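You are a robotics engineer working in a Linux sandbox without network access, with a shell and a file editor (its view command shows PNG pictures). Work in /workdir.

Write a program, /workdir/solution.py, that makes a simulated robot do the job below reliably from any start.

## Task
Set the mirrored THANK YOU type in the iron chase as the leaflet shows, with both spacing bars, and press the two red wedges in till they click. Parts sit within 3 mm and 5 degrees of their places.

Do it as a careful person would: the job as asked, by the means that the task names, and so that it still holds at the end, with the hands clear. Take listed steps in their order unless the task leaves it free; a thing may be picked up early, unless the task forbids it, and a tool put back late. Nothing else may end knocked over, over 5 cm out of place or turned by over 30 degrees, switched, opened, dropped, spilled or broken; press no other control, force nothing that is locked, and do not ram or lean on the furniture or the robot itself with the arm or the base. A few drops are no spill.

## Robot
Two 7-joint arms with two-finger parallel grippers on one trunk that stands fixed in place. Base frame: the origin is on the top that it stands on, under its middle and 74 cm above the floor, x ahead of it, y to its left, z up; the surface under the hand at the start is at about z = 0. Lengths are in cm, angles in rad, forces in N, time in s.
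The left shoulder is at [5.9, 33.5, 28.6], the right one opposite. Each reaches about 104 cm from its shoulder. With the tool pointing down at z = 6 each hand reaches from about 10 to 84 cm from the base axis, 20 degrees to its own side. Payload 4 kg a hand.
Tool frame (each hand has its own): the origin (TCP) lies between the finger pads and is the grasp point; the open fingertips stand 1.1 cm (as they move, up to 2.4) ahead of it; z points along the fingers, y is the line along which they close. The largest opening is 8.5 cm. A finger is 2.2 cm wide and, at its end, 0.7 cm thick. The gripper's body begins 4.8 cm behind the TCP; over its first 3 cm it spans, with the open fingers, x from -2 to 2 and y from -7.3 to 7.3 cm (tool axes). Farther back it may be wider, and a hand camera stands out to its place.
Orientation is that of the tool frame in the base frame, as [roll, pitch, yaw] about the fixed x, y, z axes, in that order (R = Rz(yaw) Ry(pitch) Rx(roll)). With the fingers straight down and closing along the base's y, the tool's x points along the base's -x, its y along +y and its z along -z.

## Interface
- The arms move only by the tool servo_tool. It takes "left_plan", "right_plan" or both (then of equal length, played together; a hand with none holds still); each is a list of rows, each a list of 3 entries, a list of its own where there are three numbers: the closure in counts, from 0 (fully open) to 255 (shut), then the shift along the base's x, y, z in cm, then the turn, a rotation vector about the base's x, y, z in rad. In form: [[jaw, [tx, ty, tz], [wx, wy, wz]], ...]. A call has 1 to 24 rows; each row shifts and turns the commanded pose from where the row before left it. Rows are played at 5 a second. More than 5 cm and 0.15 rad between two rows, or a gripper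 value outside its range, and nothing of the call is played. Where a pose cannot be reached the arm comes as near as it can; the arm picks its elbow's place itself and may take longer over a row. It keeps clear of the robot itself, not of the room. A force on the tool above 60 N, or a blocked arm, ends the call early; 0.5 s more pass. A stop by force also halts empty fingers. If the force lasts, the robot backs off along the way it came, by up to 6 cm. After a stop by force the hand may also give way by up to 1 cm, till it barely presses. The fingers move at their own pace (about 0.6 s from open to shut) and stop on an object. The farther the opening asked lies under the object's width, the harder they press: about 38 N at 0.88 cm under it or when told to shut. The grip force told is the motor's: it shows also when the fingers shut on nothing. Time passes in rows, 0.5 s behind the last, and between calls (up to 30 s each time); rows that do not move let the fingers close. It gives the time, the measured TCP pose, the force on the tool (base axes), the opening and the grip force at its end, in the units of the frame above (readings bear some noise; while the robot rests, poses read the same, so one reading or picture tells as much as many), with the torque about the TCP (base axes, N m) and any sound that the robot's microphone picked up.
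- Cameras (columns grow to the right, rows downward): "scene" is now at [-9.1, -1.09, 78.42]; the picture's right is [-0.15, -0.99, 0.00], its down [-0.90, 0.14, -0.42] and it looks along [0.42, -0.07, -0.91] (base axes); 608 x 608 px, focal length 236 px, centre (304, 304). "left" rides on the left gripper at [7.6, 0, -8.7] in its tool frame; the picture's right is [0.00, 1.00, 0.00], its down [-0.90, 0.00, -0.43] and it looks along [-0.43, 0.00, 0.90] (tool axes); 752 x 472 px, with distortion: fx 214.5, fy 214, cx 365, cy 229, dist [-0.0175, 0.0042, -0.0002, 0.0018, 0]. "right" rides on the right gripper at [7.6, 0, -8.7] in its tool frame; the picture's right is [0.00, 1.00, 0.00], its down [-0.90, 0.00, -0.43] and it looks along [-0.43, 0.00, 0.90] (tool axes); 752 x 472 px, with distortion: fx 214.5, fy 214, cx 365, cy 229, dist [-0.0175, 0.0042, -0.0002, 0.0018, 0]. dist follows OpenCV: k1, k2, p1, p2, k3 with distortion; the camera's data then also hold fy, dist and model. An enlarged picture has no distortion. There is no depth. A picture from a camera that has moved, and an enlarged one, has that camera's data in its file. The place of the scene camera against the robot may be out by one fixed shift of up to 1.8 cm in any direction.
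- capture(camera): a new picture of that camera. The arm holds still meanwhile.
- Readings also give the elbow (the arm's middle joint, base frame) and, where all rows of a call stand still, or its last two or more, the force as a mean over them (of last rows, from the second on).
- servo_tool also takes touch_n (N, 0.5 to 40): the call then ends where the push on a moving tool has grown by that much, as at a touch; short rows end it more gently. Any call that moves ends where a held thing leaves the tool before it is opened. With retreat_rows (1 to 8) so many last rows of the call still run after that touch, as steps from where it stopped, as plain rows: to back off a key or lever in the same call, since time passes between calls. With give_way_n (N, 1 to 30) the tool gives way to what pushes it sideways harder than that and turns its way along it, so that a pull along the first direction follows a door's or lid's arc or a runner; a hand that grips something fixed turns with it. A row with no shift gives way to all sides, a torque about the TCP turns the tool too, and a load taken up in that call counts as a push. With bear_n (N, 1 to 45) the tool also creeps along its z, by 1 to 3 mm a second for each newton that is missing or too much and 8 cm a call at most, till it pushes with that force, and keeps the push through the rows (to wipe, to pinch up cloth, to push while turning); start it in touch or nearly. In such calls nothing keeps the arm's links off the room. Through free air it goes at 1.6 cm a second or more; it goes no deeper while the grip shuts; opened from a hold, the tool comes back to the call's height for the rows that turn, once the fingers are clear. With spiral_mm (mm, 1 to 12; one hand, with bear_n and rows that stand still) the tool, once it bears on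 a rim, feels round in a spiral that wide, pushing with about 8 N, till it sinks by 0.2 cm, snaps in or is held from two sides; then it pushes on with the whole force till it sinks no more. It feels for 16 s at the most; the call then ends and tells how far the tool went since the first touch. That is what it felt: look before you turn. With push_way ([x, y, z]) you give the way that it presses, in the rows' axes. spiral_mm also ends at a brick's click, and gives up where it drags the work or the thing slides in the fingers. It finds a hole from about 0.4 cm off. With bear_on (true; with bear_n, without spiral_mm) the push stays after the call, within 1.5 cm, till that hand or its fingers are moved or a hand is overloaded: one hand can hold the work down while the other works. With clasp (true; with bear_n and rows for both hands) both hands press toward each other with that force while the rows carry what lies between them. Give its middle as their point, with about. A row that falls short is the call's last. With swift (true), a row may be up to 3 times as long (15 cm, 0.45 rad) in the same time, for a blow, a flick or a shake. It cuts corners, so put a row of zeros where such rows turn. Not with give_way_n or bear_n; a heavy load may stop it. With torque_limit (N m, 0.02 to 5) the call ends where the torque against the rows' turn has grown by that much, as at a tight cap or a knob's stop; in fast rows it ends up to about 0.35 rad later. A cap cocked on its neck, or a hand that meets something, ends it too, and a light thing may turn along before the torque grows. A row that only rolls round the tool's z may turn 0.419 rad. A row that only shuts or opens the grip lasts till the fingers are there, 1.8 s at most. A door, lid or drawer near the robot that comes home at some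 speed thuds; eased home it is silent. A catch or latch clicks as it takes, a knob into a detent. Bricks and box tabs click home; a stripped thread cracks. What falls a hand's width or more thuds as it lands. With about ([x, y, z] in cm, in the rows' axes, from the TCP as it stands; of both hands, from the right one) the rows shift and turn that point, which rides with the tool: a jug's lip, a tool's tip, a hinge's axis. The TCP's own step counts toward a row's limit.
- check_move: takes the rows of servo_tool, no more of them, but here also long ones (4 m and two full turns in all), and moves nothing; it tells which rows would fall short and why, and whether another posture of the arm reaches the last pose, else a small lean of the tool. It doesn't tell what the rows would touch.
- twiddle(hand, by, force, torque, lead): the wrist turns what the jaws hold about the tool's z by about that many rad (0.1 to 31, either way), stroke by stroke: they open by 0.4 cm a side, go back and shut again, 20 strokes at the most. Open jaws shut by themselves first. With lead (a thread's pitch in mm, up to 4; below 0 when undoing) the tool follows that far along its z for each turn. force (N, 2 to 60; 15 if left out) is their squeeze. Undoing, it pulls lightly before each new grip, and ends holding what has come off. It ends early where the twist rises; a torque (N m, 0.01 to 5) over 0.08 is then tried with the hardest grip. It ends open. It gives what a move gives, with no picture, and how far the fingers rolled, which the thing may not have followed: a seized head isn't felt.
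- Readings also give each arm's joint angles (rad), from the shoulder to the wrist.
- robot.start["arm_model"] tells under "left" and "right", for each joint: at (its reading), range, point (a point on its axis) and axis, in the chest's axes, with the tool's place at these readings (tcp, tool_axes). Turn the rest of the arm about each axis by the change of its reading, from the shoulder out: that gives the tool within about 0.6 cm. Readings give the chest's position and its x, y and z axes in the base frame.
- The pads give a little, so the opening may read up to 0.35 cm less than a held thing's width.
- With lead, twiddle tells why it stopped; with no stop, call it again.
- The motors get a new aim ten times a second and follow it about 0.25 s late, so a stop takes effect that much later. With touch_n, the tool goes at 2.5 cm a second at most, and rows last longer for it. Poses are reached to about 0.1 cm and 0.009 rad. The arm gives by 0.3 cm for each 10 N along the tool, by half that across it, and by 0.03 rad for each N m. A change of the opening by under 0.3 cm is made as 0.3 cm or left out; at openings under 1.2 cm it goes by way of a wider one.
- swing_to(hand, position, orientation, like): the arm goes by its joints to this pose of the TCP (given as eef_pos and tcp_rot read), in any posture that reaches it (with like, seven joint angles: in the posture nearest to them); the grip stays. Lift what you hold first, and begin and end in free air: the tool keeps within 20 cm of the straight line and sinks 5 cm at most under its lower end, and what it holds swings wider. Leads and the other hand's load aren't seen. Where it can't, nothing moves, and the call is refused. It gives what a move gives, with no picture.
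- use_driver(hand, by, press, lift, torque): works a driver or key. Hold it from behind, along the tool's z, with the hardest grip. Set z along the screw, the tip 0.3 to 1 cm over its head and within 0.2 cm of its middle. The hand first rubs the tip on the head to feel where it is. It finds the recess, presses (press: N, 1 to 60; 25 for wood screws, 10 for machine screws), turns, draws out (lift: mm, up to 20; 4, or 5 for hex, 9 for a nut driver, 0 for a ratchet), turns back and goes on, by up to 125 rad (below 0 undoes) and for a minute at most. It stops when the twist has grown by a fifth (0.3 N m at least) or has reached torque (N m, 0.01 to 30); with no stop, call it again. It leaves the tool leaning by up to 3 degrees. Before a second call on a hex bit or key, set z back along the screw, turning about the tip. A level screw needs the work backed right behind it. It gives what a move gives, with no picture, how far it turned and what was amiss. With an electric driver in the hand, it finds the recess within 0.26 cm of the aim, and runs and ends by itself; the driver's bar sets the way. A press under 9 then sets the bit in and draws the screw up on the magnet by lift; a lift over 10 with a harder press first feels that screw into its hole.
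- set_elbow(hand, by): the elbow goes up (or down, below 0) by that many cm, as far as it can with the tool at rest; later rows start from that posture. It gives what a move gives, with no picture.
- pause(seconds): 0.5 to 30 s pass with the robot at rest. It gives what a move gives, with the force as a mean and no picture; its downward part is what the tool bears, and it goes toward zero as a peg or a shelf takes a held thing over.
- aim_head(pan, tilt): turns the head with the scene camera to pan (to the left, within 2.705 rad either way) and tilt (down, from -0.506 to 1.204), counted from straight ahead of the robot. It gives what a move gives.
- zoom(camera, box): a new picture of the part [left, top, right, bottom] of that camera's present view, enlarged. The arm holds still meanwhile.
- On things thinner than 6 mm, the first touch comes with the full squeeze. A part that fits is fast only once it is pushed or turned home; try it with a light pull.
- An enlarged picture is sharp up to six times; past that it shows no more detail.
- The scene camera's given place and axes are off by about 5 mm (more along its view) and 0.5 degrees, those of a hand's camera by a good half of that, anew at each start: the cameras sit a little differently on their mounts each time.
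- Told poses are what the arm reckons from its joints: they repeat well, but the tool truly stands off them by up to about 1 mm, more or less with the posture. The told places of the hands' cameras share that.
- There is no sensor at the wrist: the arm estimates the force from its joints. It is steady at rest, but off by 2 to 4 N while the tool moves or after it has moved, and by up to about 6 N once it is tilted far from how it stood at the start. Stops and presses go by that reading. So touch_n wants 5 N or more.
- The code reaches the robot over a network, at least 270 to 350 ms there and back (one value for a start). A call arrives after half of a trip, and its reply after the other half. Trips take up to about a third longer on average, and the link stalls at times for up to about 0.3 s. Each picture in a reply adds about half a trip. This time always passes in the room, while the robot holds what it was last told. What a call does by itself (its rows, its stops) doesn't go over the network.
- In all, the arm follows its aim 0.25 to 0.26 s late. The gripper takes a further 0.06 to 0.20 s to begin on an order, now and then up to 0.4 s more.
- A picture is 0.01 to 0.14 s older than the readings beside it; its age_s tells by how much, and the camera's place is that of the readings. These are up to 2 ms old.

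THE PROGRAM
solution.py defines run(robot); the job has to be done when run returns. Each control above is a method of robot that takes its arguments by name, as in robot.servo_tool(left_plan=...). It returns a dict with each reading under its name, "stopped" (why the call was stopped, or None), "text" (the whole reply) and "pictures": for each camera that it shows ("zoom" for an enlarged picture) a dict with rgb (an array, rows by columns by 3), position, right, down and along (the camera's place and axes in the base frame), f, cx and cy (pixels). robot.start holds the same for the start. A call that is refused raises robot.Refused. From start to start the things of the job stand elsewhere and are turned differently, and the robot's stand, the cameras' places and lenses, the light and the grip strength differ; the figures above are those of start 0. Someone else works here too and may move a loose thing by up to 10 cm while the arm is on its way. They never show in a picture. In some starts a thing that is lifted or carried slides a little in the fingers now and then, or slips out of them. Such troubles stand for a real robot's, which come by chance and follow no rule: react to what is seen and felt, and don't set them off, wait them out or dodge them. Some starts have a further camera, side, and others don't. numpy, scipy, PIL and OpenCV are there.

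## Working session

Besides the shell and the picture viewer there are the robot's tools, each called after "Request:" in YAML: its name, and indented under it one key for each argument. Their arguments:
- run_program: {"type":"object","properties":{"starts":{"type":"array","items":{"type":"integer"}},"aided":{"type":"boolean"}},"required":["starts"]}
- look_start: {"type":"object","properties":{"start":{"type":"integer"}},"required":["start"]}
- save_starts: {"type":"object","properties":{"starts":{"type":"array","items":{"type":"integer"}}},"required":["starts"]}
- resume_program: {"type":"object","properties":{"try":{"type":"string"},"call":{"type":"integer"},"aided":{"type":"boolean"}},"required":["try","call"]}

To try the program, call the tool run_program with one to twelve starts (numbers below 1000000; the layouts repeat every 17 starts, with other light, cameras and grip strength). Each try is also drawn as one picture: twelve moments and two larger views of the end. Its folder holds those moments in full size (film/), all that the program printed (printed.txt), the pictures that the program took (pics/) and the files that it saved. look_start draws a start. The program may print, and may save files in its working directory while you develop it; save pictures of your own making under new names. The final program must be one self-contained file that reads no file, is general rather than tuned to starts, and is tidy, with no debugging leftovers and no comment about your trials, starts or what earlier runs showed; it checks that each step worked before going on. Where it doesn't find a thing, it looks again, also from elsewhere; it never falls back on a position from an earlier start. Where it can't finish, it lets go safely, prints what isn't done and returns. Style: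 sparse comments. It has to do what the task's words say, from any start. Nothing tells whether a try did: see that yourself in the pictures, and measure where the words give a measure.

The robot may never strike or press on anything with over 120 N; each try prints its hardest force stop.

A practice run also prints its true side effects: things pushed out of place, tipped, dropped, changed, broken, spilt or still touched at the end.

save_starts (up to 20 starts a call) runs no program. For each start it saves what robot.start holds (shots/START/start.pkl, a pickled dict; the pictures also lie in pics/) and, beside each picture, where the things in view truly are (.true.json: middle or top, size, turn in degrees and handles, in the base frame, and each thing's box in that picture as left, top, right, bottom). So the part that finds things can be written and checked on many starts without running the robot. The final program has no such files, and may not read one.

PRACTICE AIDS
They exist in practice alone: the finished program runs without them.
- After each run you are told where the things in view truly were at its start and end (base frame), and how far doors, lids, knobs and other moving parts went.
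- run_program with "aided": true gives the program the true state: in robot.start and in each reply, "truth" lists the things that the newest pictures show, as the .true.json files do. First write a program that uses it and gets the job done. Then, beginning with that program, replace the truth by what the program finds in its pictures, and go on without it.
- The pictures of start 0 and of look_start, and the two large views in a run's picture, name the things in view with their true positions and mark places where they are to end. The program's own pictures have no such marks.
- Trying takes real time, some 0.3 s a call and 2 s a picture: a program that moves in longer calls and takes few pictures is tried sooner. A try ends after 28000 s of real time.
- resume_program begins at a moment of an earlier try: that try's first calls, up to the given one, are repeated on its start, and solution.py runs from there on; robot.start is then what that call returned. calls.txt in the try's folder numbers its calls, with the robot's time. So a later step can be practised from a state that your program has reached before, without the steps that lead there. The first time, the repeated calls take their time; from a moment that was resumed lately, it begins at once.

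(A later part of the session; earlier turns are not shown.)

```bash
cd /workdir; cat src/d_table* src/e_arm*
```

```text
# ---------------------------------------------------------------- the table

CELL = 0.5
CORNER = np.array([-15.0, -80.0])
POSTS = np.array([[6, 33, 7.0], [6, -33, 7.0], [0, 0, 4.6]])  # the arms' bases and the head's pole: x, y, berth
CELLS = lifted(np.stack(np.meshgrid(np.arange(200), np.arange(400), indexing="ij"), -1) * CELL + CORNER, 0)


def disc(radius):
    steps = np.arange(-int(radius / CELL), int(radius / CELL) + 1) * CELL
    return (np.hypot(*np.meshgrid(steps, steps)) <= radius).astype(np.uint8)


def grown(mask, radius):
    return cv2.dilate(mask.astype(np.uint8), disc(radius)) > 0


def shrunk(mask, radius):
    return ~grown(~mask, radius)


def spread(values, kernel):
    return cv2.filter2D(values.astype(np.float32), -1, kernel.astype(np.float32) / kernel.sum())


def ring_kernel(inner, outer):
    hole = disc(inner)
    return disc(outer) - np.pad(hole, (len(disc(outer)) - len(hole)) // 2)


def peaks(response, least, apart):
    tops = (response >= cv2.dilate(response, disc(apart))) & (response > least)
    found = []
    for point in CELLS[tops][np.argsort(-response[tops])]:
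        if all(np.linalg.norm(point - other) > apart for other in found):
            found.append(point)
    return found


def footprint(points):
    mask = np.zeros(CELLS.shape[:2], np.uint8)
    index = np.int32(np.rint((points[:, :2] - CORNER) / CELL))
    return cv2.fillConvexPoly(mask, cv2.convexHull(index[:, ::-1].copy()), 1) > 0


def joined(mask, seeds):
    """The patches of a mask that reach the seeds, or its largest patch."""
    count, labels = cv2.connectedComponents(shrunk(mask, 0.5).astype(np.uint8), connectivity=4)
    votes = np.bincount(labels[seeds] if seeds.any() else labels.ravel(), minlength=count)
    votes[0] = 0
    return mask & grown((votes >= (20 if seeds.any() else max(votes.max(), 1)))[labels], 0.75)


def greenness(rgb):
    return np.log(rgb + 12) @ [-0.7, 1, -0.3]


def white_balance(picture):
    """Gains that give the table, the greenest large thing in view, its proper tint."""
    pixels = picture.project(CELLS[30:120])
    colour = picture.sample(pixels, cv2.GaussianBlur(picture.rgb, (0, 0), 0.8))
    colour = colour[picture.shows(pixels) & (colour.max(-1) < 245) & (colour[..., 1] > 50)] + 4
    if len(colour) < 500:
        return np.ones(3, np.float32)
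    band = colour[np.argsort(greenness(colour))[int(0.7 * len(colour)):int(0.9 * len(colour))]]
    return TABLE_TINT * np.median(band[:, 1:2] / band, 0)


class TableView:
    """A picture laid out on the table's plane and sorted into green top, glare and the rest."""

    def __init__(self, picture, known):
        pixels = picture.project(CELLS)
        colour = picture.sample(pixels, cv2.GaussianBlur(picture.rgb, (0, 0), 0.8))
        self.eye, self.seen = picture.eye, picture.shows(pixels)
        self.light = np.log(colour[..., 1] + 12)
        green, filled = greenness(colour), colour / picture.full
        self.glare = self.seen & (filled.min(-1) > 0.8) & (filled[..., 1] > 0.97)
        known = known & self.seen & ~self.glare
        sample = green[known]
        level = np.clip(np.median(sample) - 0.075, -0.05, 0.07) if len(sample) > 200 else 0.06
        self.plain = self.seen & (green > level) & (filled[..., 0] < 0.965)
        # Where a warm camera cuts off even the table's red, blue alone has to tell.
        cut = self.seen & (filled[..., 0] >= 0.965) & (colour[..., 1] * TABLE_TINT[0] > 0.9 * picture.full[0])
        if (cut & known).sum() > 200:
            blue = np.log(colour[..., 2] + 12) - self.light
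            self.plain |= cut & (np.abs(blue - np.median(blue[cut & known])) < 0.05)

    def on_top(self, points, z):
        steep = [p for p in points if np.linalg.norm(p[:2] - self.eye[:2]) < 1.4 * self.eye[2]]
        return [on_level(p, self.eye, z) * [1, 1, 0] for p in steep]

    def spots(self, free, least):
        """Places where something small stands on the table."""
        around = ring_kernel(3.0, 5.0)
        taken = self.seen & ~self.plain & ~self.glare
        response = spread(taken, disc(1.25)) - spread(taken, around)
        response *= (spread(free, around) > 0.25) & shrunk(self.seen, 2.0) & footprint(np.r_[CELLS[free], [UP]])
        return self.on_top(peaks(response, least, 2.6), 1.1)

    def frames(self, free):
        """Places with a light patch inside a dark ring."""
        dark = cv2.erode(self.light.astype(np.float32), disc(0.75))
        response = spread(dark, disc(4.5)) - spread(dark, ring_kernel(6.5, 8.0))
        response *= (spread(free, ring_kernel(11.0, 14.0)) > 0.4) & (spread(self.seen, disc(8.5)) > 0.9)
        return self.on_top(peaks(response, 0.2, 6.0)[:3], 1.5)


class Table:
    def __init__(self):
        self.top = np.zeros(CELLS.shape[:2], bool)
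        self.free, self.ground = self.top, None

    @property
    def wall(self):
        """The y of the table's left edge, where a wall may rise."""
        return CELLS[shrunk(self.free, 1.0)][:, 1].max(initial=0) + 1.0

    def add_overview(self, picture):
        view = TableView(picture, self.top)
        self.top = self.top | joined(view.plain | grown(shrunk(view.glare, 5.0), 5.0), self.top)
        self.mark_free(shrunk(self.top, 2.5))

    def add(self, picture):
        view = TableView(picture, self.free)
        self.mark_free(joined(view.plain | (view.glare & shrunk(self.top, 0.5)), self.free))
        return view

    def mark_free(self, mask):
        self.free, self.ground = self.free | mask, None

    def mark_taken(self, mask):
        self.free, self.ground = self.free & ~mask, None

    def heights(self, things):
        """How high the hand has to stay over each cell. Wide unknown things count as tall."""
        if self.ground is None:
            taken = grown(shrunk(~self.free & (CELLS[..., 0] > 0), 0.75), 1.0)
            wide = grown(shrunk(taken, 4.5), 6.0) & grown(taken, 1.5)
            depth = cv2.distanceTransform(wide.astype(np.uint8), cv2.DIST_L2, 3) * CELL
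            self.ground = np.maximum(7.5 * taken, wide * np.minimum(6 + 4 * depth, 29))
            self.ground[CELLS[..., 1] > self.wall - 1.5] = 99
        heights = self.ground.copy()
        for corners in things:
            cells = grown(footprint(corners), 0.5)
            heights[cells] = np.maximum(heights[cells], corners[:, 2].max() + 0.3)
        return heights


def intrusion(heights, points):
    """How deep points reach into the things on the table and the robot's own posts."""
    index = np.clip(np.rint((points[..., :2] - CORNER) / CELL).astype(int), 0, np.array(heights.shape) - 1)
    crowding = (POSTS[:, 2] - np.linalg.norm(points[..., None, :2] - POSTS[:, :2], axis=-1)).max(-1)
    crowding = np.maximum(crowding * (points[..., 2] < 42), 0).max(-1)
    depth = np.clip(heights[index[..., 0], index[..., 1]] - points[..., 2], 0, 10).sum(-1)
    return depth + 8 * crowding ** 2 + 3 * crowding


# ---------------------------------------------------------------- the arms

POINT_DOWN = np.diag([1.0, -1.0, -1.0])
OPEN, MOST_ROWS = 8.52, 24
NEAREST, FARTHEST = 25.6, 71.8
LEAST_LEAN, LEFT_SWIVEL = 0.22, -0.42


class Trouble(Exception):
    """A step did not work out."""


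class Blocked(Trouble):
    """A move was not begun."""


class Lost(Trouble):
    """A thing is nowhere to be seen."""


def tool_pose(place, yaw, tilt=0.0):
    return pose(place, turn(UP * yaw) @ POINT_DOWN @ turn([0, tilt, 0]))


def raised(frame, by):
    return shifted(frame, UP * by)


def tip_reach(opening):
    """How far the fingertips stand ahead of the TCP; they swing on an arc."""
    return math.sqrt(5.7 ** 2 - (opening / 2 - 0.55) ** 2) - 3.26


def fingertips(opening):
    half = opening / 2
    return box((-1.1, 1.1), (-half - 0.75, -half, half, half + 0.75), (tip_reach(opening),))


def hand_points(opening):
    """Points on the hull of the fingers, the camera and the wrist, in the tool frame."""
    half = opening / 2
    wrist = [(4.8 * math.cos(a), 4.8 * math.sin(a), z) for a in np.arange(6) * math.tau / 6 for z in (-11, -21, -31)]
    return np.r_[fingertips(opening), box((-1.1, 1.1), (-half - 1.8, half + 1.8), (tip_reach(opening) - 2.5,)),
                 box((-2, 2), np.array([-1, 1]) * max(half + 3.2, 6.0), (-5.0,)),
                 box((6.5, 9.5), (-3, 0, 3), (-7.5,)), wrist]


def finger_solids(opening):
    """Convex pieces of the gripper that hide things from its camera, in the tool frame."""
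    half, tip = opening / 2, tip_reach(opening)
    solids = [box((-3.8, 3.8), (-3.8, 3.8), (-6.0, -9.0))]
    for side in (-1, 1):
        solids.append(box((-1.2, 1.2), (side * (half - 0.04), side * (half + 0.9)), (tip + 0.1, tip - 3.8)))
        solids.append(box((-0.9, 0.9), (side * half, side * (half + 1.6)), (tip - 1.5, tip - 3.8)))
        solids.append(np.r_[box((-2, 2), (side * half, side * (half + 3.2)), (tip - 3.6,)),
                            box((-2, 2), (0, side * 7.3), (-7.5,))])
    return solids


def between(first, second, share):
    spin = rotvec(second[:3, :3] @ first[:3, :3].T)
    return pose(first[:3, 3] + share * (second[:3, 3] - first[:3, 3]), turn(share * spin) @ first[:3, :3])


def thinned(poses):
    """As many of the poses as fit into one call."""
    return [poses[i] for i in np.unique(np.linspace(len(poses) - 1, 0, MOST_ROWS).round().astype(int))]


class Link:
    def __init__(self, robot):
        self.robot, self.reading, self.clicks = robot, dict(robot.start), 0
        self.gains = {camera: white_balance(Picture(data)) for camera, data in robot.start["pictures"].items()}

    def ask(self, control, **arguments):
        try:
            return getattr(self.robot, control)(**arguments)
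        except self.robot.Refused as refusal:
            raise Trouble(str(refusal)) from None

    def call(self, control, **arguments):
        self.reading.update(self.ask(control, **arguments))
        self.clicks += bool(re.search(r"heard:.*(snap|click)", self.reading["text"]))
        return self.reading["stopped"]

    def zoom(self, camera, region):
        return Picture(self.ask("zoom", camera=camera, box=list(region))["pictures"]["zoom"], self.gains[camera])

    def overview(self):
        return Picture(self.ask("capture", camera="scene")["pictures"]["scene"], self.gains["scene"])


class Arm:
    def __init__(self, link, side):
        self.link, self.side = link, side
        model = link.robot.start["arm_model"][side]
        points = np.array(model["point"] + [model["tcp"]]) + link.reading["chest position"]
        self.shoulder = np.array([*points[0, :2], points[1, 2]])
        self.upper, self.fore, self.hand = (np.linalg.norm(points[i + 2] - points[i]) for i in (1, 3, 5))
        self.mirror = -np.sign(model["axis"][0][2])
        self.lens = Picture(link.robot.start["pictures"][side])
        self.camera = inverse(self.pose) @ self.lens.told
        self.mount, self.calibrated = np.zeros(6), False
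        self.aim, self.opening = self.pose, OPEN
        self.load = None

    @property
    def pose(self):
        reading = self.link.reading
        return pose(reading[self.side + "_eef_pos"],
                    Rotation.from_euler("xyz", reading[self.side + "_tcp_rot"]).as_matrix())

    @property
    def miss(self):
        return np.linalg.norm(self.pose[:3, 3] - self.aim[:3, 3])

    @property
    def width(self):
        return self.link.reading[self.side + "_grip_width"]

    @property
    def angles(self):
        return np.array(self.link.reading[self.side + "_joint angles"])

    def wrist(self, tool):
        return tool[:3, 3] - self.hand * tool[:3, 2] - self.shoulder

    def bearing(self, point):
        return math.atan2(point[1] - self.shoulder[1], point[0] - self.shoulder[0])

    def polar(self, radius, bearing, z):
        return lifted(self.shoulder[:2] + radius * np.array([math.cos(bearing), math.sin(bearing)]), z)

    def posture(self, tool):
        """The joint angles for a pose with the elbow straight up."""
        wrist = self.wrist(tool)
        azimuth = math.atan2(wrist[1], wrist[0])
        bend = math.acos((wrist @ wrist - self.upper ** 2 - self.fore ** 2) / (2 * self.upper * self.fore))
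        lean = (math.atan2(math.hypot(*wrist[:2]), wrist[2])
                - math.atan2(self.fore * math.sin(bend), self.upper + self.fore * math.cos(bend)))
        rest = (turn(UP * azimuth) @ turn([0, lean + bend, 0])).T @ tool[:3, :3]
        roll, spin = math.atan2(rest[1, 2], rest[0, 2]), math.atan2(-rest[2, 1], rest[2, 0])
        return [-self.mirror * azimuth, lean, 0, bend, -self.mirror * roll, math.acos(np.clip(rest[2, 2], -1, 1)),
                self.mirror * spin]

    def can_reach(self, tool):
        if not NEAREST <= np.linalg.norm(self.wrist(tool)) <= FARTHEST:
            return False
        azimuth, lean, _, _, roll, pitch, spin = self.posture(tool)
        return abs(azimuth) < 2.0 and lean > 0.12 and abs(roll) < 1.3 and pitch < 1.9 and abs(spin) < 2.7

    def room(self, wrist):
        """Below 1 where the wrist crowds the shoulder or the upper arm stands so upright that it may flip."""
        folded = (NEAREST + 0.5) ** 2 - wrist[2] ** 2
        upright = self.fore ** 2 - (self.upper * math.cos(LEAST_LEAN) - wrist[2]) ** 2
        return math.hypot(*wrist[:2]) / max(math.sqrt(max(folded, 0)),
                                            self.upper * math.sin(LEAST_LEAN) + math.sqrt(max(upright, 0)))

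    def eased(self, tool):
        """The pose moved toward or away from the shoulder's axis till the arm has neither to crowd nor to strain."""
        wrist = self.wrist(tool)
        most = math.sqrt(max((FARTHEST - 0.5) ** 2 - wrist[2] ** 2, 1)) / math.hypot(*wrist[:2])
        return shifted(tool, wrist * [1, 1, 0] * (min(max(1.0, 1 / self.room(wrist)), most) - 1))

    def elbow(self):
        """How far the elbow stands left of and above the line from shoulder to wrist, and how level that line is."""
        wrist = self.wrist(self.pose)
        axis = wrist / np.linalg.norm(wrist)
        level = math.hypot(*axis[:2])
        side = np.cross(UP, axis) / level
        elbow = np.array(self.link.reading[self.side + "_elbow"]) - self.shoulder
        return elbow @ side, elbow @ np.cross(axis, side), level

    def mind_elbow(self):
        """Keep the left elbow leaning away from the wall beside it, and the right one up."""
        across, over, level = self.elbow()
        by = 0.0
        if self.side == "left" and across < 0:
            if abs(math.atan2(across, over) - LEFT_SWIVEL) > 0.14:
                by = level * (math.hypot(across, over) * math.cos(LEFT_SWIVEL) - over)
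        elif abs(across) > 8:
            by = 30.0
        if abs(by) >= 0.5:
            with contextlib.suppress(Trouble):
                self.link.call("set_elbow", hand=self.side, by=round(by, 1))
            log("   elbow", round(across, 1), "by", round(by, 1), self.link.reading[self.side + "_elbow"], self.angles, level=2)  #DBG

    def tuck_elbow(self):
        """Turn the hand till the elbow has come over to the right."""
        for _ in range(3):
            if self.elbow()[0] > -2:
                self.sweep(np.array(self.route([self.aim @ pose(yaw=-0.8)])))

    def unflip(self):
        """Get out of the posture in which the shoulder is bent backward."""
        if self.angles[1] < 0:
            with contextlib.suppress(Trouble):
                self.link.call("swing_to", hand=self.side, position=self.aim[:3, 3].tolist(),
                               orientation=Rotation.from_matrix(self.aim[:3, :3]).as_euler("xyz").tolist(),
                               like=self.posture(self.aim))
            self.aim = self.pose
            log("  unflip", self.angles)  #DBG

    def coordinates(self, tool):
        wrist = self.wrist(tool)
        azimuth = math.atan2(wrist[1], wrist[0])
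        axis = np.cross(-UP, tool[:3, 2])
        tilt = axis * math.acos(np.clip(-tool[2, 2], -1, 1)) / (np.linalg.norm(axis) + 1e-12)
        spin = wrap(heading(turn(-tilt) @ tool[:3, :3]) - azimuth)
        here = np.allclose(tool[:3, :3], self.aim[:3, :3]) and gap(tool, self.aim) < 1
        if here and abs(spin) > 2.2 and spin * self.mirror * self.angles[6] > 0:
            spin -= math.copysign(math.tau, spin)
        return np.array([*wrist[:2], tool[2, 3], *tilt[:2], spin])

    def path(self, start, goal, step):
        """Poses along a straight way that bends round the shoulder and keeps the last joint off its stops."""
        first, last = self.coordinates(start), self.coordinates(goal)
        rooms = [min(1.0, self.room(self.wrist(t))) for t in (start, goal)]

        def at(share):
            x, y, z, *tilt, spin = first + share * (last - first)
            axes = turn([*tilt, 0]) @ turn(UP * (math.atan2(y, x) + spin)) @ POINT_DOWN
            rise = z - self.hand * axes[2, 2] - self.shoulder[2]
            swell = max(1.0, np.interp(share, (0, 1), rooms) / self.room((x, y, rise)))
            return pose(self.shoulder + [x * swell, y * swell, rise] + self.hand * axes[:, 2], axes)

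        shares = np.linspace(0, 1, 17)
        fine = np.array([at(s) for s in shares])
        shifts = np.linalg.norm(np.diff(fine[:, :3, 3], axis=0), axis=1)
        turns = np.linalg.norm(np.diff(fine[:, :3, :3], axis=0), axis=(1, 2)) / math.sqrt(2)
        cost = np.r_[0, np.cumsum(np.maximum(shifts / step, turns / 0.125) + 1e-9)]
        count = math.ceil(cost[-1])
        weights = np.r_[0.4, np.ones(count), 0.4] if count > 1 else np.ones(1)
        return [at(s) for s in np.interp(np.cumsum(weights) / weights.sum() * cost[-1], cost, shares)]

    def route(self, goals, step=4.0):
        poses = [self.aim]
        for goal in goals:
            poses += self.path(poses[-1], goal, step)
        return poses[1:]

    def rows(self, poses):
        """Rounded steps through the poses, and the poses that they add up to."""
        jaw = int(round(np.interp(self.opening, (0, 2.92, 3.52, 5.24, OPEN), (255, 167, 150, 100, 0))))
        rows, track = [], [self.aim]
        for goal in poses:
            last = track[-1]
            shift = np.round(goal[:3, 3] - last[:3, 3], 2)
            spin = np.round(rotvec(goal[:3, :3] @ last[:3, :3].T), 3)
            rows.append([jaw, shift.tolist(), spin.tolist()])
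            track.append(pose(last[:3, 3] + shift, turn(spin) @ last[:3, :3]))
        return rows, track

    def play(self, poses, **options):
        """Run through the poses. Gives why the arm stopped early, or None."""
        for part in np.array_split(np.array(poses), math.ceil(len(poses) / MOST_ROWS)):
            rows, track = self.rows(part)
            stopped = self.link.call("servo_tool", **{self.side + "_plan": rows}, **options)
            self.aim = track[-1]
            if stopped:
                log("   stop:", stopped[:110], self.link.reading[self.side + "_force"])  #DBG
                line = [between(a, b, s) for a, b in zip(track, track[1:]) for s in np.linspace(0, 1, 21)]
                now = self.pose
                self.aim = min(line, key=lambda p: np.linalg.norm((p - now) * [10, 10, 10, 1]))
                if self.miss > 0.4:
                    self.aim = now
                return stopped
        return None

    def move(self, *goals, step=4.0):
        self.follow(self.route(goals, step))

    def follow(self, poses):
        """Move through free air."""
        stopped = self.play(poses)
        if not stopped and self.miss > 0.1:
            self.link.call("pause", seconds=0.5)  # a stretched arm is slow to settle
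        log("   miss", 10 * (self.pose[:3, 3] - self.aim[:3, 3]), self.angles, level=2 if self.miss < 0.15 else 1)  #DBG
        if stopped or self.miss > 0.6:
            self.aim = self.pose
            raise Trouble(stopped or "the arm fell short")
        self.aim = between(self.aim, self.pose, 0.25)

    def sweep(self, poses):
        """Follow a long way in stages, as the elbow drifts while the hand turns."""
        turned = np.cumsum(np.linalg.norm(np.diff(poses[:, :3, :3], axis=0), axis=(1, 2))) / math.sqrt(2)
        for stage in np.split(poses, np.flatnonzero(np.diff(turned // 0.8)) + 1):
            self.follow(stage)
            self.mind_elbow()

    def feel(self, *goals, step=0.5, force=7.0):
        """Move till something is touched. Gives whether it was."""
        return bool(self.play(thinned(self.route(goals, step)), touch_n=force))

    def grip(self, opening):
        self.opening = min(max(opening, 0), OPEN)
        self.play([self.aim])

    def clear_of_robot(self, poses):
        try:
            reply = self.link.ask("check_move", **{self.side + "_plan": self.rows(thinned(poses))[0]})
        except Trouble:
            return False
        if "fall short" in reply["text"]: log("   check:", reply["text"][:200])  #DBG
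        return "fall short" not in reply["text"]

    def look_at(self, points=None):
        """An undistorted picture, enlarged as far as it still holds the given points."""
        size = self.lens.size
        low, high = np.zeros(2), size
        if points is not None:
            pixels = np.clip(self.lens.project(points, self.pose @ self.camera @ offset(self.mount)), 0, size)
            low, high = pixels.min(0), pixels.max(0)
        half = size / 2 * np.clip(np.max((high - low) / size), 1 / 6, 1)
        middle = np.clip((low + high) / 2, half, size - half)
        region = [int(round(v)) for v in (*(middle - half), *(middle + half))]
        picture = self.link.zoom(self.side, region)
        picture.told = self.pose @ self.camera
        picture.camera = picture.told @ offset(self.mount)
        picture.hide([carry(self.pose, s) for s in finger_solids(self.width)])
        return picture
```

```bash
cd /workdir; cat src/f_bench*
```

```text
# ---------------------------------------------------------------- looking round and getting about

ROWS = (("K", "N", "A", "H", "T"), ("heart", "U", "O", "Y", "star"))
CARRY_Z, HIGH_Z = 4.0, 33.0
FOUND, SURE = 0.68, 0.8


class Part:
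    def __init__(self, shape, frame, quality):
        self.shape, self.pose, self.quality = shape, frame, quality


class Slot:
    """A part's place in the chase, with the lowest level that the fingertips may have there."""

    def __init__(self, shape, x, y, tips, last=False):
        self.shape, self.pose, self.tips, self.last = shape, pose((x, y, FLOOR)), tips, last
        self.done = False


def within(shape, frame, place):
    return bool(np.all(np.abs(carry(inverse(frame), place))[:2] < shape.size[:2] / 2 + 0.4))


def laid_flat(frame, z=0.0):
    return pose([*frame[:2, 3], z], yaw=heading(frame))


def settled(frame):
    """A measured pose, laid flat on the table or the chase if it is nearly so."""
    level = min((0, FLOOR, RIM), key=lambda z: abs(z - frame[2, 3]))
    return laid_flat(frame, level) if slant(frame) < 0.08 and abs(level - frame[2, 3]) < 0.4 else frame


def alike(shape, frame):
    return [frame @ pose(yaw=k * math.pi) for k in range(shape.symmetry)]


def lay_out():
    slots, y = [], HEAD_Y
    for row, tips in zip(ROWS, (RIM + 0.15, FLOOR + BAR.height + 0.15)):
        x = -INNER_X
        for name in row:
            width = BLOCKS[name].size[0]
            slots.append(Slot(BLOCKS[name], x + width / 2, y - BLOCK_DEPTH / 2, tips, name == row[-1]))
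            x += width
        slots.append(Slot(BAR, 0, y - BLOCK_DEPTH - BAR.size[1] / 2, RIM + 0.13))
        y -= BLOCK_DEPTH + BAR.size[1]
    return slots + [Slot(WEDGE, x * np.mean(NOTCH_X), (y + NOTCH_Y) / 2, FLOOR + BAR.height + 0.1) for x in (-1, 1)]


class Bench:
    """What is known of the table, and the arms' ways across it."""

    def __init__(self, robot):
        self.link = Link(robot)
        self.left, self.right = self.arms = [Arm(self.link, side) for side in ("left", "right")]
        self.table, self.slots = Table(), lay_out()
        self.chase, self.astray, self.loose, self.parked = None, False, [], None

    def contents(self, but=None):
        return [(s.shape, self.chase @ s.pose) for s in self.slots if s.done and s is not but]

    def things(self, but=None):
        things = [(p.shape, p.pose) for p in self.loose if p is not but]
        return things if self.chase is None else things + [(CHASE, self.chase)] + self.contents()

    def heights(self, but=None):
        return self.table.heights([carry(frame, shape.corners) for shape, frame in self.things(but)])

    def lacking(self, least):
        wanted = [s.shape for s in self.slots if not s.done]
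        return [shape for shape in set(wanted)
                if sum(p.shape.upright is shape and p.quality >= least for p in self.loose) < wanted.count(shape)]

    def account_for(self, shape, frame, eye):
        """A known thing no longer counts as an unknown obstacle."""
        corners = carry(frame, shape.hull(0.8))
        self.table.mark_free(footprint(np.r_[corners, on_level(corners, eye, 0)]))

    def note(self, sighting, frame):
        rivals = [p for p in self.loose
                  if within(p.shape, p.pose, frame[:3, 3]) or within(sighting.shape, frame, p.pose[:3, 3])]
        if all(p.quality < sighting.support for p in rivals):
            self.loose = [p for p in self.loose if p not in rivals] + [Part(sighting.shape, frame, sighting.support)]
            self.account_for(sighting.shape, frame, sighting.picture.eye)
            log("  found", sighting.shape.name, ps(frame), round(sighting.support, 2), "" if sighting.shape is sighting.shape.upright else f"TUMBLED {sighting.shape.size}")  #DBG

    def explained(self, place):
        things = [(p.shape, p.pose) for p in self.loose if p.quality >= SURE]
        if self.chase is not None:
            things.append((CHASE, self.chase))
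        return any(within(shape, frame, place) for shape, frame in things)

    def look_round(self, arm, least=0.47, near=None):
        """Map what a hand camera shows and make out the things in it that are not yet known."""
        view = self.table.add(arm.look_at())
        if self.chase is None:
            self.look_for_chase(arm, view)
        spots = [s for s in view.spots(self.table.free, least) if near is None or np.linalg.norm(s - near) < 16]
        while (spots := [s for s in spots if not self.explained(s)]) and (near is not None or self.lacking(SURE)):
            group = [s for s in spots if np.linalg.norm(s - spots[0]) < 0.4 * view.eye[2]]
            picture = arm.look_at(np.concatenate([s + box((-3.5, 3.5), (-3.5, 3.5), (0, 2)) for s in group]))
            for spot in (s for s in group if not self.explained(s)):
                sighting = identify(picture, spot, slack=self.slack(arm))
                if sighting and sighting.shape is BAR and not picture.holds(carry(sighting.pose, BAR.hull(3.0))):
                    if sighting.support >= 0.25 and BAR in self.lacking(SURE):
                        whole = arm.look_at(spot + box((-13, 13), (-13, 13), (0,)))
                        sighting = identify(whole, sighting.pose[:3, 3] * [1, 1, 0], slack=self.slack(arm))
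                if sighting and sighting.support >= FOUND:
                    self.note(sighting, laid_flat(sighting.pose))
            spots = [s for s in spots if not any(s is g for g in group)]

    def levels(self, place):
        return (FLOOR, RIM) if within(CHASE, self.chase, place * [1, 1, 0]) else (0,)

    def look_for_fallen(self, arm, shape, place):
        picture = arm.look_at(place + box((-10, 10), (-10, 10), (0, 3)))
        known = self.contents() + [(p.shape, p.pose) for p in self.loose if p.quality > SURE + 0.05]
        spots = warm_spots(picture, place, 9, known)
        sightings = [find_fallen(picture, shape, spot, self.levels(spot)) for spot in spots]
        if within(CHASE, self.chase, place):
            on_type = locate(picture, shape, pose(place + UP * (FLOOR + TYPE_HIGH)), 7.0, math.pi)
            if on_type.support > SURE and has_its_colour(on_type):
                sightings.append(on_type)
        sightings = [s for s in sightings if s and s.support > FOUND + 0.05
                     and all(np.linalg.norm((s.pose - frame)[:3, 3]) > 1.2 for _, frame in known)]
        if sightings:
            best = max(sightings, key=lambda s: s.support + 0.1 * (s.shape is shape))
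            self.note(best, settled(best.pose))

    def look_near(self, arm, shape, place):
        """Look round a place from up to three sides, till no part of that shape is missing."""
        for _, view in self.vantages(arm, place, 16.0)[:3] or [(0, arm.aim)]:
            self.travel(arm, view, OPEN)
            self.look_round(arm, 0.3, place)
            if shape in self.lacking(SURE + 0.05):
                self.look_for_fallen(arm, shape, place)
            if shape not in self.lacking(FOUND):
                return

    def look_for_chase(self, arm, view):
        for place in view.frames(self.table.free):
            sighting = find_chase(arm.look_at(place + box((-11, 11), (-11, 11), (0, 2))), place)
            log("  chase", sighting and (ps(sighting.pose), sighting.support))  #DBG
            if sighting and sighting.support >= FOUND + 0.05:
                self.chase = laid_flat(sighting.pose)
                self.account_for(CHASE, self.chase, view.eye)
                return

    @staticmethod
    def slack(arm):
        return ON_TABLE if arm.calibrated else ROUGH

    def outermost(self, radius, margin):
        """The bearing farthest to the left at which the left hand keeps clear of the table's edge."""
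        return math.asin(np.clip((self.table.wall - margin - self.left.shoulder[1]) / radius, -0.7, 0.96))

    def viewpoints(self, shift):
        for radius, z, tilt, lag in ((40, 33, 0, 0), (49, 31, 0.3, 0.3), (31, 30, -0.25, 0.15)):
            lag += shift
            first = self.outermost(radius, 16) - lag
            for arm, bearings in ((self.left, np.arange(first, -1.45, -0.55)), (self.right, (0.4 - lag, 1.0 - lag))):
                for bearing in bearings:
                    yield arm, arm.eased(tool_pose(arm.polar(radius, bearing, z), bearing, tilt))

    def survey(self, enough, shift=0.0):
        for count, (arm, view) in enumerate(self.viewpoints(shift)):
            if enough(count):
                return
            with contextlib.suppress(Trouble):
                self.travel(arm, view, OPEN)
                log(" view", arm.side, view[:3, 3])  #DBG
                self.look_round(arm, 0.47 if count < 6 and not shift else 0.3)
                if count in (0, 2):
                    self.table.add_overview(self.link.overview())
                if count == 0 and arm is self.left:
                    arm.tuck_elbow()

    def first_look(self):
        self.table.add_overview(Picture(self.link.robot.start["pictures"]["scene"], self.link.gains["scene"]))
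        for arm in self.arms:
            self.look_round(arm)
        self.survey(lambda count: count >= 2 and self.chase is not None
                    and not self.lacking(SURE if count < 6 else FOUND))

    def park(self, arm):
        if self.parked is not arm:
            bearing = min(0.9, self.outermost(41, 16)) if arm is self.left else -0.6
            self.go(arm, arm.eased(tool_pose(arm.polar(41, bearing, 42), bearing)))
            if arm is self.right:
                arm.unflip()
            self.parked = arm

    def travel(self, arm, goal, opening=None):
        self.park(self.right if arm is self.left else self.left)
        if opening is not None:
            arm.opening = opening
        self.go(arm, goal)

    def go(self, arm, goal):
        """Take the clearest of a few ways to a pose, keeping a load low."""
        points = hand_points(max(arm.opening, arm.width))
        if arm.load:
            points = np.r_[points, carry(inverse(arm.load.grip), arm.load.shape.corners)]
        heights = self.heights()

        def at_least(tool, z):
            rise = max(0.0, z - carry(tool, points)[:, 2].min())
            return arm.eased(raised(tool, rise)) if rise > 0 and z > CARRY_Z else raised(tool, rise)

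        def hub(tool):
            place = np.array([np.clip(tool[0, 3], 20, 36), *tool[1:3, 3]])
            bearing, spin = arm.bearing(place), np.clip(arm.coordinates(tool)[5], -2.5, 2.5)
            radius = min(np.linalg.norm((place - arm.shoulder)[:2]), 68)
            return arm.eased(tool_pose(arm.polar(radius, bearing, place[2]), bearing + spin))

        ways = []
        for level, penalty in zip((CARRY_Z, 9.0, HIGH_Z - 2), (0, 2, 12) if arm.load else (1, 0, 3)):
            out, back = [at_least(arm.aim, min(level, 9.0))], [at_least(goal, min(level, 9.0)), goal]
            if level > 9:
                out, back = out + [at_least(arm.aim, level)], [at_least(goal, level)] + back
            for middle in ([], [hub(back[0])], [hub(out[-1])], [hub(out[-1]), hub(back[0])]):
                poses = np.array(arm.route(out + middle + back))
                swept = np.einsum("nij,pj->npi", poses[:, :3, :3], points) + poses[:, None, :3, 3]
                stretch = max(np.linalg.norm(arm.wrist(p)) for p in poses) - FARTHEST - 0.5
                cost = intrusion(heights, swept).sum() + 0.1 * len(poses) + penalty + 50 * (stretch > 0)
                ways.append((cost, poses))
        ways.sort(key=lambda way: way[0])
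        for cost, poses in ways[:6]:
            if cost < ways[0][0] + 15 and arm.clear_of_robot(poses):
                swept = np.einsum("nij,pj->npi", poses[:, :3, :3], points) + poses[:, None, :3, 3]  #DBG
                each = intrusion(heights, swept[:, :, None]); worst = np.unravel_index(each.argmax(), each.shape)  #DBG
                if each.max() > 0.5: log("   worst", round(each.max(), 1), "row", worst[0], "of", len(poses), points[worst[1]], "at", swept[worst])  #DBG
                log("   go", arm.side, goal[:3, 3], "cost", round(cost - 0.1 * len(poses), 1), "top", poses[:, 2, 3].max().round(1), level=1 if cost - 0.1 * len(poses) > 3 else 2)  #DBG
                return arm.sweep(poses)
        raise Blocked("there is no clear way")

    def vantages(self, arm, target, z):
        """For each of several headings, a pose from which the camera looks down on a place."""
        heights, points, found = self.heights(), hand_points(OPEN), []
        for spin in (0.0, 0.8, -0.8, 1.6, -1.6, 2.4, -2.4):
            yaw = arm.bearing(target) + spin
            ahead = np.array([math.cos(yaw), math.sin(yaw), 0])
            for rise, back in itertools.product((0, 4, 8, 12), (4, 0, 8)):
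                view = tool_pose(target * [1, 1, 0] - back * ahead + UP * (z + rise), yaw)
                if arm.can_reach(view) and intrusion(heights, carry(view, points)) < 1:
                    found.append((spin, view))
                    break
        return found

    def sight_chase(self, arm, reach=0.6):
        """Measure the chase from where the hand is now."""
        others = self.contents()
        if arm.load:
            others.append((arm.load.shape, arm.pose @ inverse(arm.load.grip)))
        shape = CHASE.among(self.chase, others)
        picture = arm.look_at(carry(self.chase, CHASE.hull(reach)))
        sighting = locate(picture, shape, self.chase, reach, 0.05, self.slack(arm), 0.25)
        stayed = np.abs(carry(inverse(self.chase) @ sighting.pose, CHASE.corners) - CHASE.corners)[:, :2].max() < 0.3
        log("  chase", ps(sighting.pose), round(sighting.support, 2), level=2 if sighting.support > .6 and gap(sighting.pose, self.chase) < .1 else 1)  #DBG
        self.astray = sighting.support < (0.45 if stayed or not arm.calibrated else FOUND)
        if self.astray:
            raise Trouble("the chase is not where it was")
        if arm.calibrated:
            trust = np.clip(2 * sighting.support - 1, 0.2, 0.7) if stayed else 1
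            self.chase = between(self.chase, sighting.pose, trust)
        return sighting

    def find_chase_again(self, arm):
        """Look for the chase from above, near where it stood."""
        place = self.chase[:3, 3]
        for _, view in self.vantages(arm, place, 18.0)[:3]:
            self.travel(arm, view, OPEN)
            picture = arm.look_at(place + box((-20, 20), (-20, 20), (0,)))
            sighting = find_chase(picture, place, CHASE.among(self.chase, self.contents()), 11.0)
            log("  chase again", sighting and (ps(sighting.pose), sighting.support))  #DBG
            if sighting and sighting.support >= FOUND:
                self.chase, self.astray = laid_flat(sighting.pose), False
                return

    def calibrate(self, arm):
        """See the chase from three sides to find how the hand camera sits."""
        views = sorted(self.vantages(arm, self.chase[:3, 3], 10.0), key=lambda v: v[0])
        if len(views) < 2:
            raise Trouble("the chase is out of reach")
        sightings = []
        for index in np.unique(np.linspace(0, len(views) - 1, 3).round().astype(int)):
            self.travel(arm, views[index][1], OPEN)
            sightings.append(self.sight_chase(arm, 1.2))
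        if not self.contents():
            # From afar the empty chase looks much the same turned round.
            others = [[locate(s.picture, CHASE, s.pose @ pose(yaw=k * math.pi / 2), 0.8, 0.03, ROUGH, 0.3)
                       for s in sightings] for k in (1, 2, 3)]
            log(" headings", [round(sum(s.support for s in group), 2) for group in [sightings] + others])  #DBG
            sightings = max([sightings] + others, key=lambda group: sum(s.support for s in group))
        for _ in range(2):
            arm.mount, self.chase = fit_mount(sightings, arm.mount)
            for s in sightings:
                s.picture.camera = s.picture.told @ offset(arm.mount)
            again = [fine_fit(s.picture, s.shape, self.chase, ON_TABLE) for s in sightings]
            sightings = [new if new.edges else old for old, new in zip(sightings, again)]
        arm.calibrated = True
        log(" mount", arm.side, arm.mount * 1000, ps(self.chase), [(ps(s.pose), round(s.support, 2)) for s in sightings])  #DBG
```

```bash
cd /workdir; sed -n 1,290p src/g_job*
```

```text
# ---------------------------------------------------------------- the job

LOOK_RISE = 4.5
TILTS = (0.0, 0.15, -0.15, 0.3, -0.3, 0.45, -0.45)
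BAR_GAP, CLASH = 1.25, 30
IN_CHASE = np.array([1, 1, 0.01, 0.002, 0.002, 0.2])


class Hold:
    """A way for an arm to hold a part; grip is the tool's pose in the part's frame."""

    def __init__(self, arm, shape, quarter, tilt, depth, aside=0.0, play=1.3):
        self.arm, self.shape, self.tilt, self.key = arm, shape, tilt, (arm.side, quarter % 2, tilt)
        self.width = shape.size[1 - quarter % 2]
        self.opening = self.width + play + 0.5 * (not arm.calibrated)
        lean = 1.1 * math.sin(tilt)
        tips = (pose(aside * np.eye(3)[quarter % 2], yaw=quarter * math.pi / 2)
                @ tool_pose((lean, 0, shape.height - depth + abs(lean)), 0, tilt))
        self.grip = tips @ pose((0, 0, -tip_reach(self.width)))
        order = [1, 0, 2, 4, 3, 5] if quarter % 2 else slice(None)
        self.firm = np.array([0.5, 0.02, 0.002, 0.001, 0.001, 0.003])[order]
        self.slid = np.array([0.5, 0.02, 0.3, 0.001, 0.2, 0.003])[order]
        self.part = None

    def clash(self, frame, things):
        """How deep the open fingers would reach into other things."""
        half = self.opening / 2
        tips = carry(frame @ self.grip, box(np.linspace(-1.1, 1.1, 7), (-half - 0.8, -half, half, half + 0.8),
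                                            (tip_reach(self.opening),)))
        depths = [(shape.size * [0.5, 0.5, 1] + 0.15 - np.abs(carry(inverse(place), tips))).min(1).max()
                  for shape, place in things if gap(place, frame) < shape.radius + 5]
        return max(depths + [0.0])

    @property
    def tips(self):
        """How high the fingertips are over the part's foot."""
        return carry(self.grip, fingertips(self.width))[:, 2].min()


class Job(Bench):
    def __init__(self, robot):
        super().__init__(robot)
        self.misses, self.rolled = [], np.eye(4)

    # ---- choosing how

    @contextlib.contextmanager
    def trying(self, hold, frame):
        """Remember a hold that fails at a place."""
        self.misses.append((frame, hold.key))
        yield
        self.misses.pop()

    def distrust(self, hold, frame):
        keys = [key for place, key in self.misses if gap(place, frame) < 1.5]
        return sum((key[0] == hold.key[0]) + (key[:2] == hold.key[:2]) + 6 * (key == hold.key) for key in keys)

    def hindrance(self, hold, frame, heights):
        """How awkward it is to have a part at a pose in this hold."""
        arm, tool = hold.arm, frame @ hold.grip
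        if not (arm.can_reach(tool) and arm.can_reach(raised(tool, LOOK_RISE))):
            return math.inf
        winding = max(0.0, abs(arm.coordinates(tool)[5]) - 1.6)
        strain = max(0.0, np.linalg.norm(arm.wrist(tool)) - 68)
        return intrusion(heights, carry(tool, hand_points(hold.opening))) + 1.5 * winding + 0.5 * strain

    def setting_holds(self, slot):
        """The holds in which a part can go into its slot, with their costs."""
        shape, place, ground = slot.shape, self.chase @ slot.pose, self.table.heights([])
        depth = max(0.6, FLOOR + shape.height - slot.tips)
        aside = 0.0 if shape in (BAR, WEDGE) else 0.25  # keeps the fingers off the block set before
        found = []
        for arm, quarter, tilt in itertools.product(self.arms, range(0, 4, 1 if shape is WEDGE else 2), TILTS):
            hold = Hold(arm, shape, quarter, tilt, depth, aside)
            cost = self.hindrance(hold, place, ground) + 5 * abs(tilt) + 40 * abs(tilt) ** 3
            cost += 1.5 * (not arm.calibrated) + 0.5 * (arm is self.right) + 0.5 * self.distrust(hold, place)
            if cost < math.inf:
                found.append((cost, hold))
        return found

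    def carrying_holds(self, part, heights):
        """The holds in which a part can be lifted from where it is, with their costs."""
        shape, things, found = part.shape, self.things(part), []
        grips = [(min(1.5, shape.height - 0.35), 0.0, 1.3)] + [(0.9, aside, 0.7) for aside in (0.0, 0.7, -0.7)]
        quarters = range(0, 4, 2 if shape.upright is BAR else 1)
        for arm, quarter, tilt, grip in itertools.product(self.arms, quarters, TILTS + (0.6, -0.6, 0.75, -0.75), grips):
            hold = Hold(arm, shape, quarter, tilt, *grip)
            cost = self.hindrance(hold, part.pose, heights) + 4 * abs(tilt) + 3 * (grip is not grips[0])
            if cost < math.inf:
                found.append((cost + CLASH * hold.clash(part.pose, things) + self.distrust(hold, part.pose), hold))
        return sorted(found, key=lambda option: option[0])

    def best_pick(self, holds, frame, heights, things=()):
        options = [(cost + self.hindrance(hold, place, heights) + CLASH * hold.clash(place, things)
                    + self.distrust(hold, place), hold, place)
                   for cost, hold in holds for place in alike(hold.shape, frame)]
        return min(options, key=lambda option: option[0], default=(math.inf, None, None))

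    def free_spots(self, part, near):
        """Places where a part can be put down, nearest first."""
        radius = part.shape.radius
        room = shrunk(self.heights(part) < 0.1, radius + 2.5) & shrunk(self.table.free, radius + 4)
        places = CELLS[::4, ::4][room[::4, ::4]]
        found = []
        for place in places[np.argsort(np.linalg.norm(places - near * [1, 1, 0], axis=1))]:
            if len(found) < 16 and 15 < place[0] < 44 and all(np.linalg.norm(place - other) > 5 for other in found):
                found.append(place)
        return found

    def best_relay(self, holds, part, heights):
        """The best way to move a part to where it can be taken for setting: (cost, hold, from, to)."""
        carriers = self.carrying_holds(part, heights)[:8]
        holds = sorted(holds, key=lambda c: c[0])[:8]
        best = (math.inf, None, None, None)
        for place, yaw in itertools.product(self.free_spots(part, (part.pose + self.chase)[:3, 3] / 2), np.arange(8)):
            frame = pose(place, yaw=yaw * math.pi / 4)
            cost, hold = min(((c + self.hindrance(h, frame, heights), h) for c, h in carriers),
                             key=lambda c: c[0], default=(math.inf, None))
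            cost += 0.03 * (gap(frame, part.pose) + gap(frame, self.chase))
            if cost < best[0]:
                cost += self.best_pick(holds, frame, heights)[0]
                if cost < best[0]:
                    best = (cost, hold, part.pose, frame)
        return best

    def choose(self, slot):
        """Which part to take and how: (part, hold, its pose, where to put it down on the way or None)."""
        holds = self.setting_holds(slot)
        options = []
        parts = [p for p in self.loose if p.shape is slot.shape]
        for part in [p for p in parts if p.pose[2, 3] > 0.1] or parts:  # one that lies on the chase goes first
            heights, doubt = self.heights(part), 30 * max(0.0, SURE + 0.05 - part.quality)
            cost, hold, frame = self.best_pick(holds, part.pose, heights, self.things(part))
            options.append((cost + doubt, part, hold, frame, None))
            if cost > min((c for c, _ in holds), default=math.inf) + 4:
                cost, hold, frame, stop = self.best_relay(holds, part, heights)
                options.append((cost + doubt + 3, part, hold, frame, stop))
        cost, *choice = min(options, key=lambda option: option[0])
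        if cost == math.inf:
            raise Trouble(f"the {slot.shape.name} is out of reach")
        log("PLAN", slot.shape.name, choice[1].key, "cost", round(cost, 1), ps(choice[2]), "via " + ps(choice[3]) if choice[3] is not None else "")  #DBG
        return choice

    # ---- taking a part

    def sight_part(self, arm, shape, frame):
        """Take a close look at a loose part. Gives the sighting and the pose that it stands for."""
        picture = arm.look_at(carry(frame, shape.hull(1.5)))
        if slant(frame) > 0.01:
            sighting = find_fallen(picture, shape, carry(frame, UP * shape.height), self.levels(frame[:3, 3]))
        elif shape is shape.upright:
            sighting = identify(picture, frame[:3, 3], slack=self.slack(arm))
        else:
            sighting = locate(picture, shape.among(frame, [(CHASE, self.chase)]), frame, 0.8)
            sighting.shape = shape
        if sighting is None or sighting.support < (FOUND if shape is shape.upright else 0.5):
            log("  gone", sighting and (sighting.shape.name, sighting.support))  #DBG
            return None, frame
        seen = settled(sighting.pose) if slant(frame) > 0.01 else laid_flat(sighting.pose, frame[2, 3])
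        return sighting, min(alike(sighting.shape, seen), key=lambda f: twist(f, frame))

    def pick(self, part, hold, frame):
        arm, shape = hold.arm, part.shape
        self.travel(arm, raised(frame @ hold.grip, LOOK_RISE), hold.opening)
        sighting, seen = self.sight_part(arm, shape, frame)
        if sighting is None:
            self.loose.remove(part)
            raise Trouble(f"the {shape.name} is not where it was")
        part.shape, part.pose, part.quality = sighting.shape, seen, sighting.support
        log("  close", part.shape.name, ps(seen), round(sighting.support, 2), level=2)  #DBG
        if part.shape is not shape or gap(seen, frame) > 1.5 or twist(seen, frame) > 0.2:
            raise Trouble(f"the {shape.name} has moved")
        grasp = seen @ hold.grip
        arm.move(shifted(grasp, 2.3 * seen[:3, 2]))
        if arm.feel(grasp) and arm.pose[2, 3] > grasp[2, 3] + 0.15:
            raise Trouble(f"a finger met something at the {shape.name}")
        arm.grip(hold.width - 1.0)
        log("  width", arm.width, hold.width, "dz", round(arm.pose[2, 3] - grasp[2, 3], 2), level=2)  #DBG
        if not -0.4 < arm.width - hold.width < 0.25:
            part.quality = 0.0
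            raise Trouble(f"the grip missed the {shape.name}")
        self.loose.remove(part)
        arm.load, hold.part = hold, part
        hold.grip = raised(hold.grip, arm.pose[2, 3] - grasp[2, 3])

    def sight_load(self, arm, others=()):
        """Measure how the part sits between the fingers, unless other things hide too much of it. Gives its pose."""
        load = arm.load
        if arm.width < load.width - 0.5:
            raise Trouble(f"the {load.shape.name} has slipped out")
        guess = arm.pose @ inverse(load.grip)
        picture, shape = arm.look_at(carry(guess, load.shape.hull(0.8))), load.shape.among(guess, others)
        firm, slid = (locate(picture, shape, guess, 0.8, 0.0, slack) for slack in (load.firm, load.slid))
        lead = inverse(guess) @ slid.pose
        lead0 = inverse(guess) @ firm.pose  #DBG
        log("  in hand", lead0[:3, 3], round(firm.support, 2), "free", lead[:3, 3], rotvec(lead[:3, :3]), round(slid.support, 2), level=2 if firm.support > .8 and np.abs(lead[:3, 3]).max() < .15 else 1)  #DBG
        moved = abs(lead[2, 3]) > 0.3 or twist(guess, slid.pose) * load.shape.radius > 0.12
        sighting = slid if slid.support > firm.support + (-0.05 if moved else 0.15) else firm
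        if others and sighting.support < FOUND:
            return guess
        if sighting.support < 0.5:
            raise Trouble(f"the {load.shape.name} is not as it was in the fingers")
        load.grip = inverse(sighting.pose) @ arm.pose
        return sighting.pose

    def let_go(self, arm, by):
        arm.grip(arm.load.width + by)
        arm.load = None
        arm.move(raised(arm.aim, LOOK_RISE), step=1.5)

    def put_down(self, arm, frame):
        load = arm.load
        self.travel(arm, raised(frame, CARRY_Z) @ load.grip)
        if arm.calibrated:
            with contextlib.suppress(Trouble):
                self.sight_load(arm)
        arm.feel(raised(frame, 0.03) @ load.grip)
        if (arm.pose @ inverse(load.grip))[2, 3] > frame[2, 3] + 0.9:
            self.table.mark_taken(footprint(carry(frame, load.shape.hull(1.0))))
            raise Trouble("something stands in the way")
        self.let_go(arm, 1.3)
        load.part.pose = frame
        self.loose.append(load.part)

    def put_aside(self, arm, stance=np.eye(4)):
        load, heights = arm.load, self.heights()
        here = arm.pose @ inverse(load.grip)
        frames = [pose(place, yaw=heading(here) + k * math.pi / 4) @ stance
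                  for place in self.free_spots(load.part, here[:3, 3]) for k in range(8)]
        if not frames:
            raise Trouble("there is no room to put a part down")
        self.put_down(arm, min(frames, key=lambda f: self.hindrance(load, f, heights) + 0.1 * gap(f, here)))

    def roll_over(self, part):
        """Put a tumbled part down tipped past its edge, so that it comes to rest on its next side."""
        part.pose = min(alike(part.shape, part.pose), key=lambda f: twist(f, self.rolled))
        stance = pose(axes=turn([math.atan2(*part.shape.size[1:]) + 0.3, 0, 0]))
        stance = raised(stance, -carry(stance, part.shape.corners)[:, 2].min())
        options = [(cost + 40 * slant(stance @ hold.grip) ** 3, hold)
                   for cost, hold in self.carrying_holds(part, self.heights(part))]
        if not options:
            raise Trouble(f"the {part.shape.name} is out of reach")
        hold = min(options, key=lambda option: option[0])[1]
        log("ROLL", part.shape.name, part.shape.size, hold.key, ps(part.pose), round(min(o[0] for o in options), 1))  #DBG
        with self.trying(hold, part.pose):
            self.pick(part, hold, part.pose)
        self.put_aside(hold.arm, stance)
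        self.loose.remove(part)
        self.rolled = laid_flat(part.pose)
        self.look_near(hold.arm, part.shape.upright, self.rolled[:3, 3])

    # ---- setting a part

    def tool_at(self, load, slot, x, y, z, pitch=0.0):
        """The tool's pose with the part that far off its slot and its foot at a height."""
        return self.chase @ shifted(slot.pose, (x, y, z - FLOOR)) @ pose(axes=turn([0, pitch, 0])) @ load.grip

    def way_in(self, load, slot, level, attempt):
        """Legs of part poses (x, y, z, pitch): down beside the slot, then against the wall and the neighbours."""
        press = 0.22 + 0.08 * attempt
        if slot.shape in (BAR, WEDGE):
            y, pitch = (-BAR_GAP, 0.07) if slot.shape is BAR else (-0.07, 0.18)
            tools = {side: self.tool_at(load, slot, 0, y, RIM, pitch * side) for side in (-1, 1)}
            sides = [s for s in sorted(tools, key=lambda s: tools[s][2, 2]) if load.arm.can_reach(tools[s])] or [1]
            side = sides[attempt % len(sides)]
            return ([(-0.35 * side, y, RIM + 0.8, pitch * side), (-0.35 * side, y, RIM, pitch * side)],
                    [(press * side, y, RIM, pitch * side)],
                    [(press * side, y, RIM - 0.3), (0.15 * side, y, level), (0, y, level)])
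        aside = 1.0 + 0.4 * attempt
        if slot.last:
            return ([(aside, -0.4, RIM + 0.35)], [(-press, -0.4, RIM + 0.35)], [(-press, -0.4, level)],
                    [(-0.1, 0.18, level), (0, 0.05, level)])
        return [(aside, -0.4, level)], [(-press, -0.4, level), (-0.18, 0.18, level), (-0.05, 0.05, level)]

    def insert(self, arm, slot, attempt):
        """Bring the held part into the chase. Gives whether it is in."""
        load = arm.load
        first = self.way_in(load, slot, FLOOR, attempt)[0][0]
        self.travel(arm, self.tool_at(load, slot, *first[:2], CARRY_Z))
        self.sight_load(arm)
        self.sight_chase(arm)
        level = max(FLOOR + 0.12, slot.tips - load.tips)
        hover = self.tool_at(load, slot, *first[:2], CARRY_Z - 0.5)
        if level > RIM - 0.35 or twist(hover, arm.aim) > 0.3:
            raise Trouble(f"the {slot.shape.name} has slid too far in the fingers")
        arm.move(hover)
        for count, leg in enumerate(self.way_in(load, slot, level, attempt)):
            arm.feel(*(self.tool_at(load, slot, *place) for place in leg), step=0.4, force=12 if count else 7)
```

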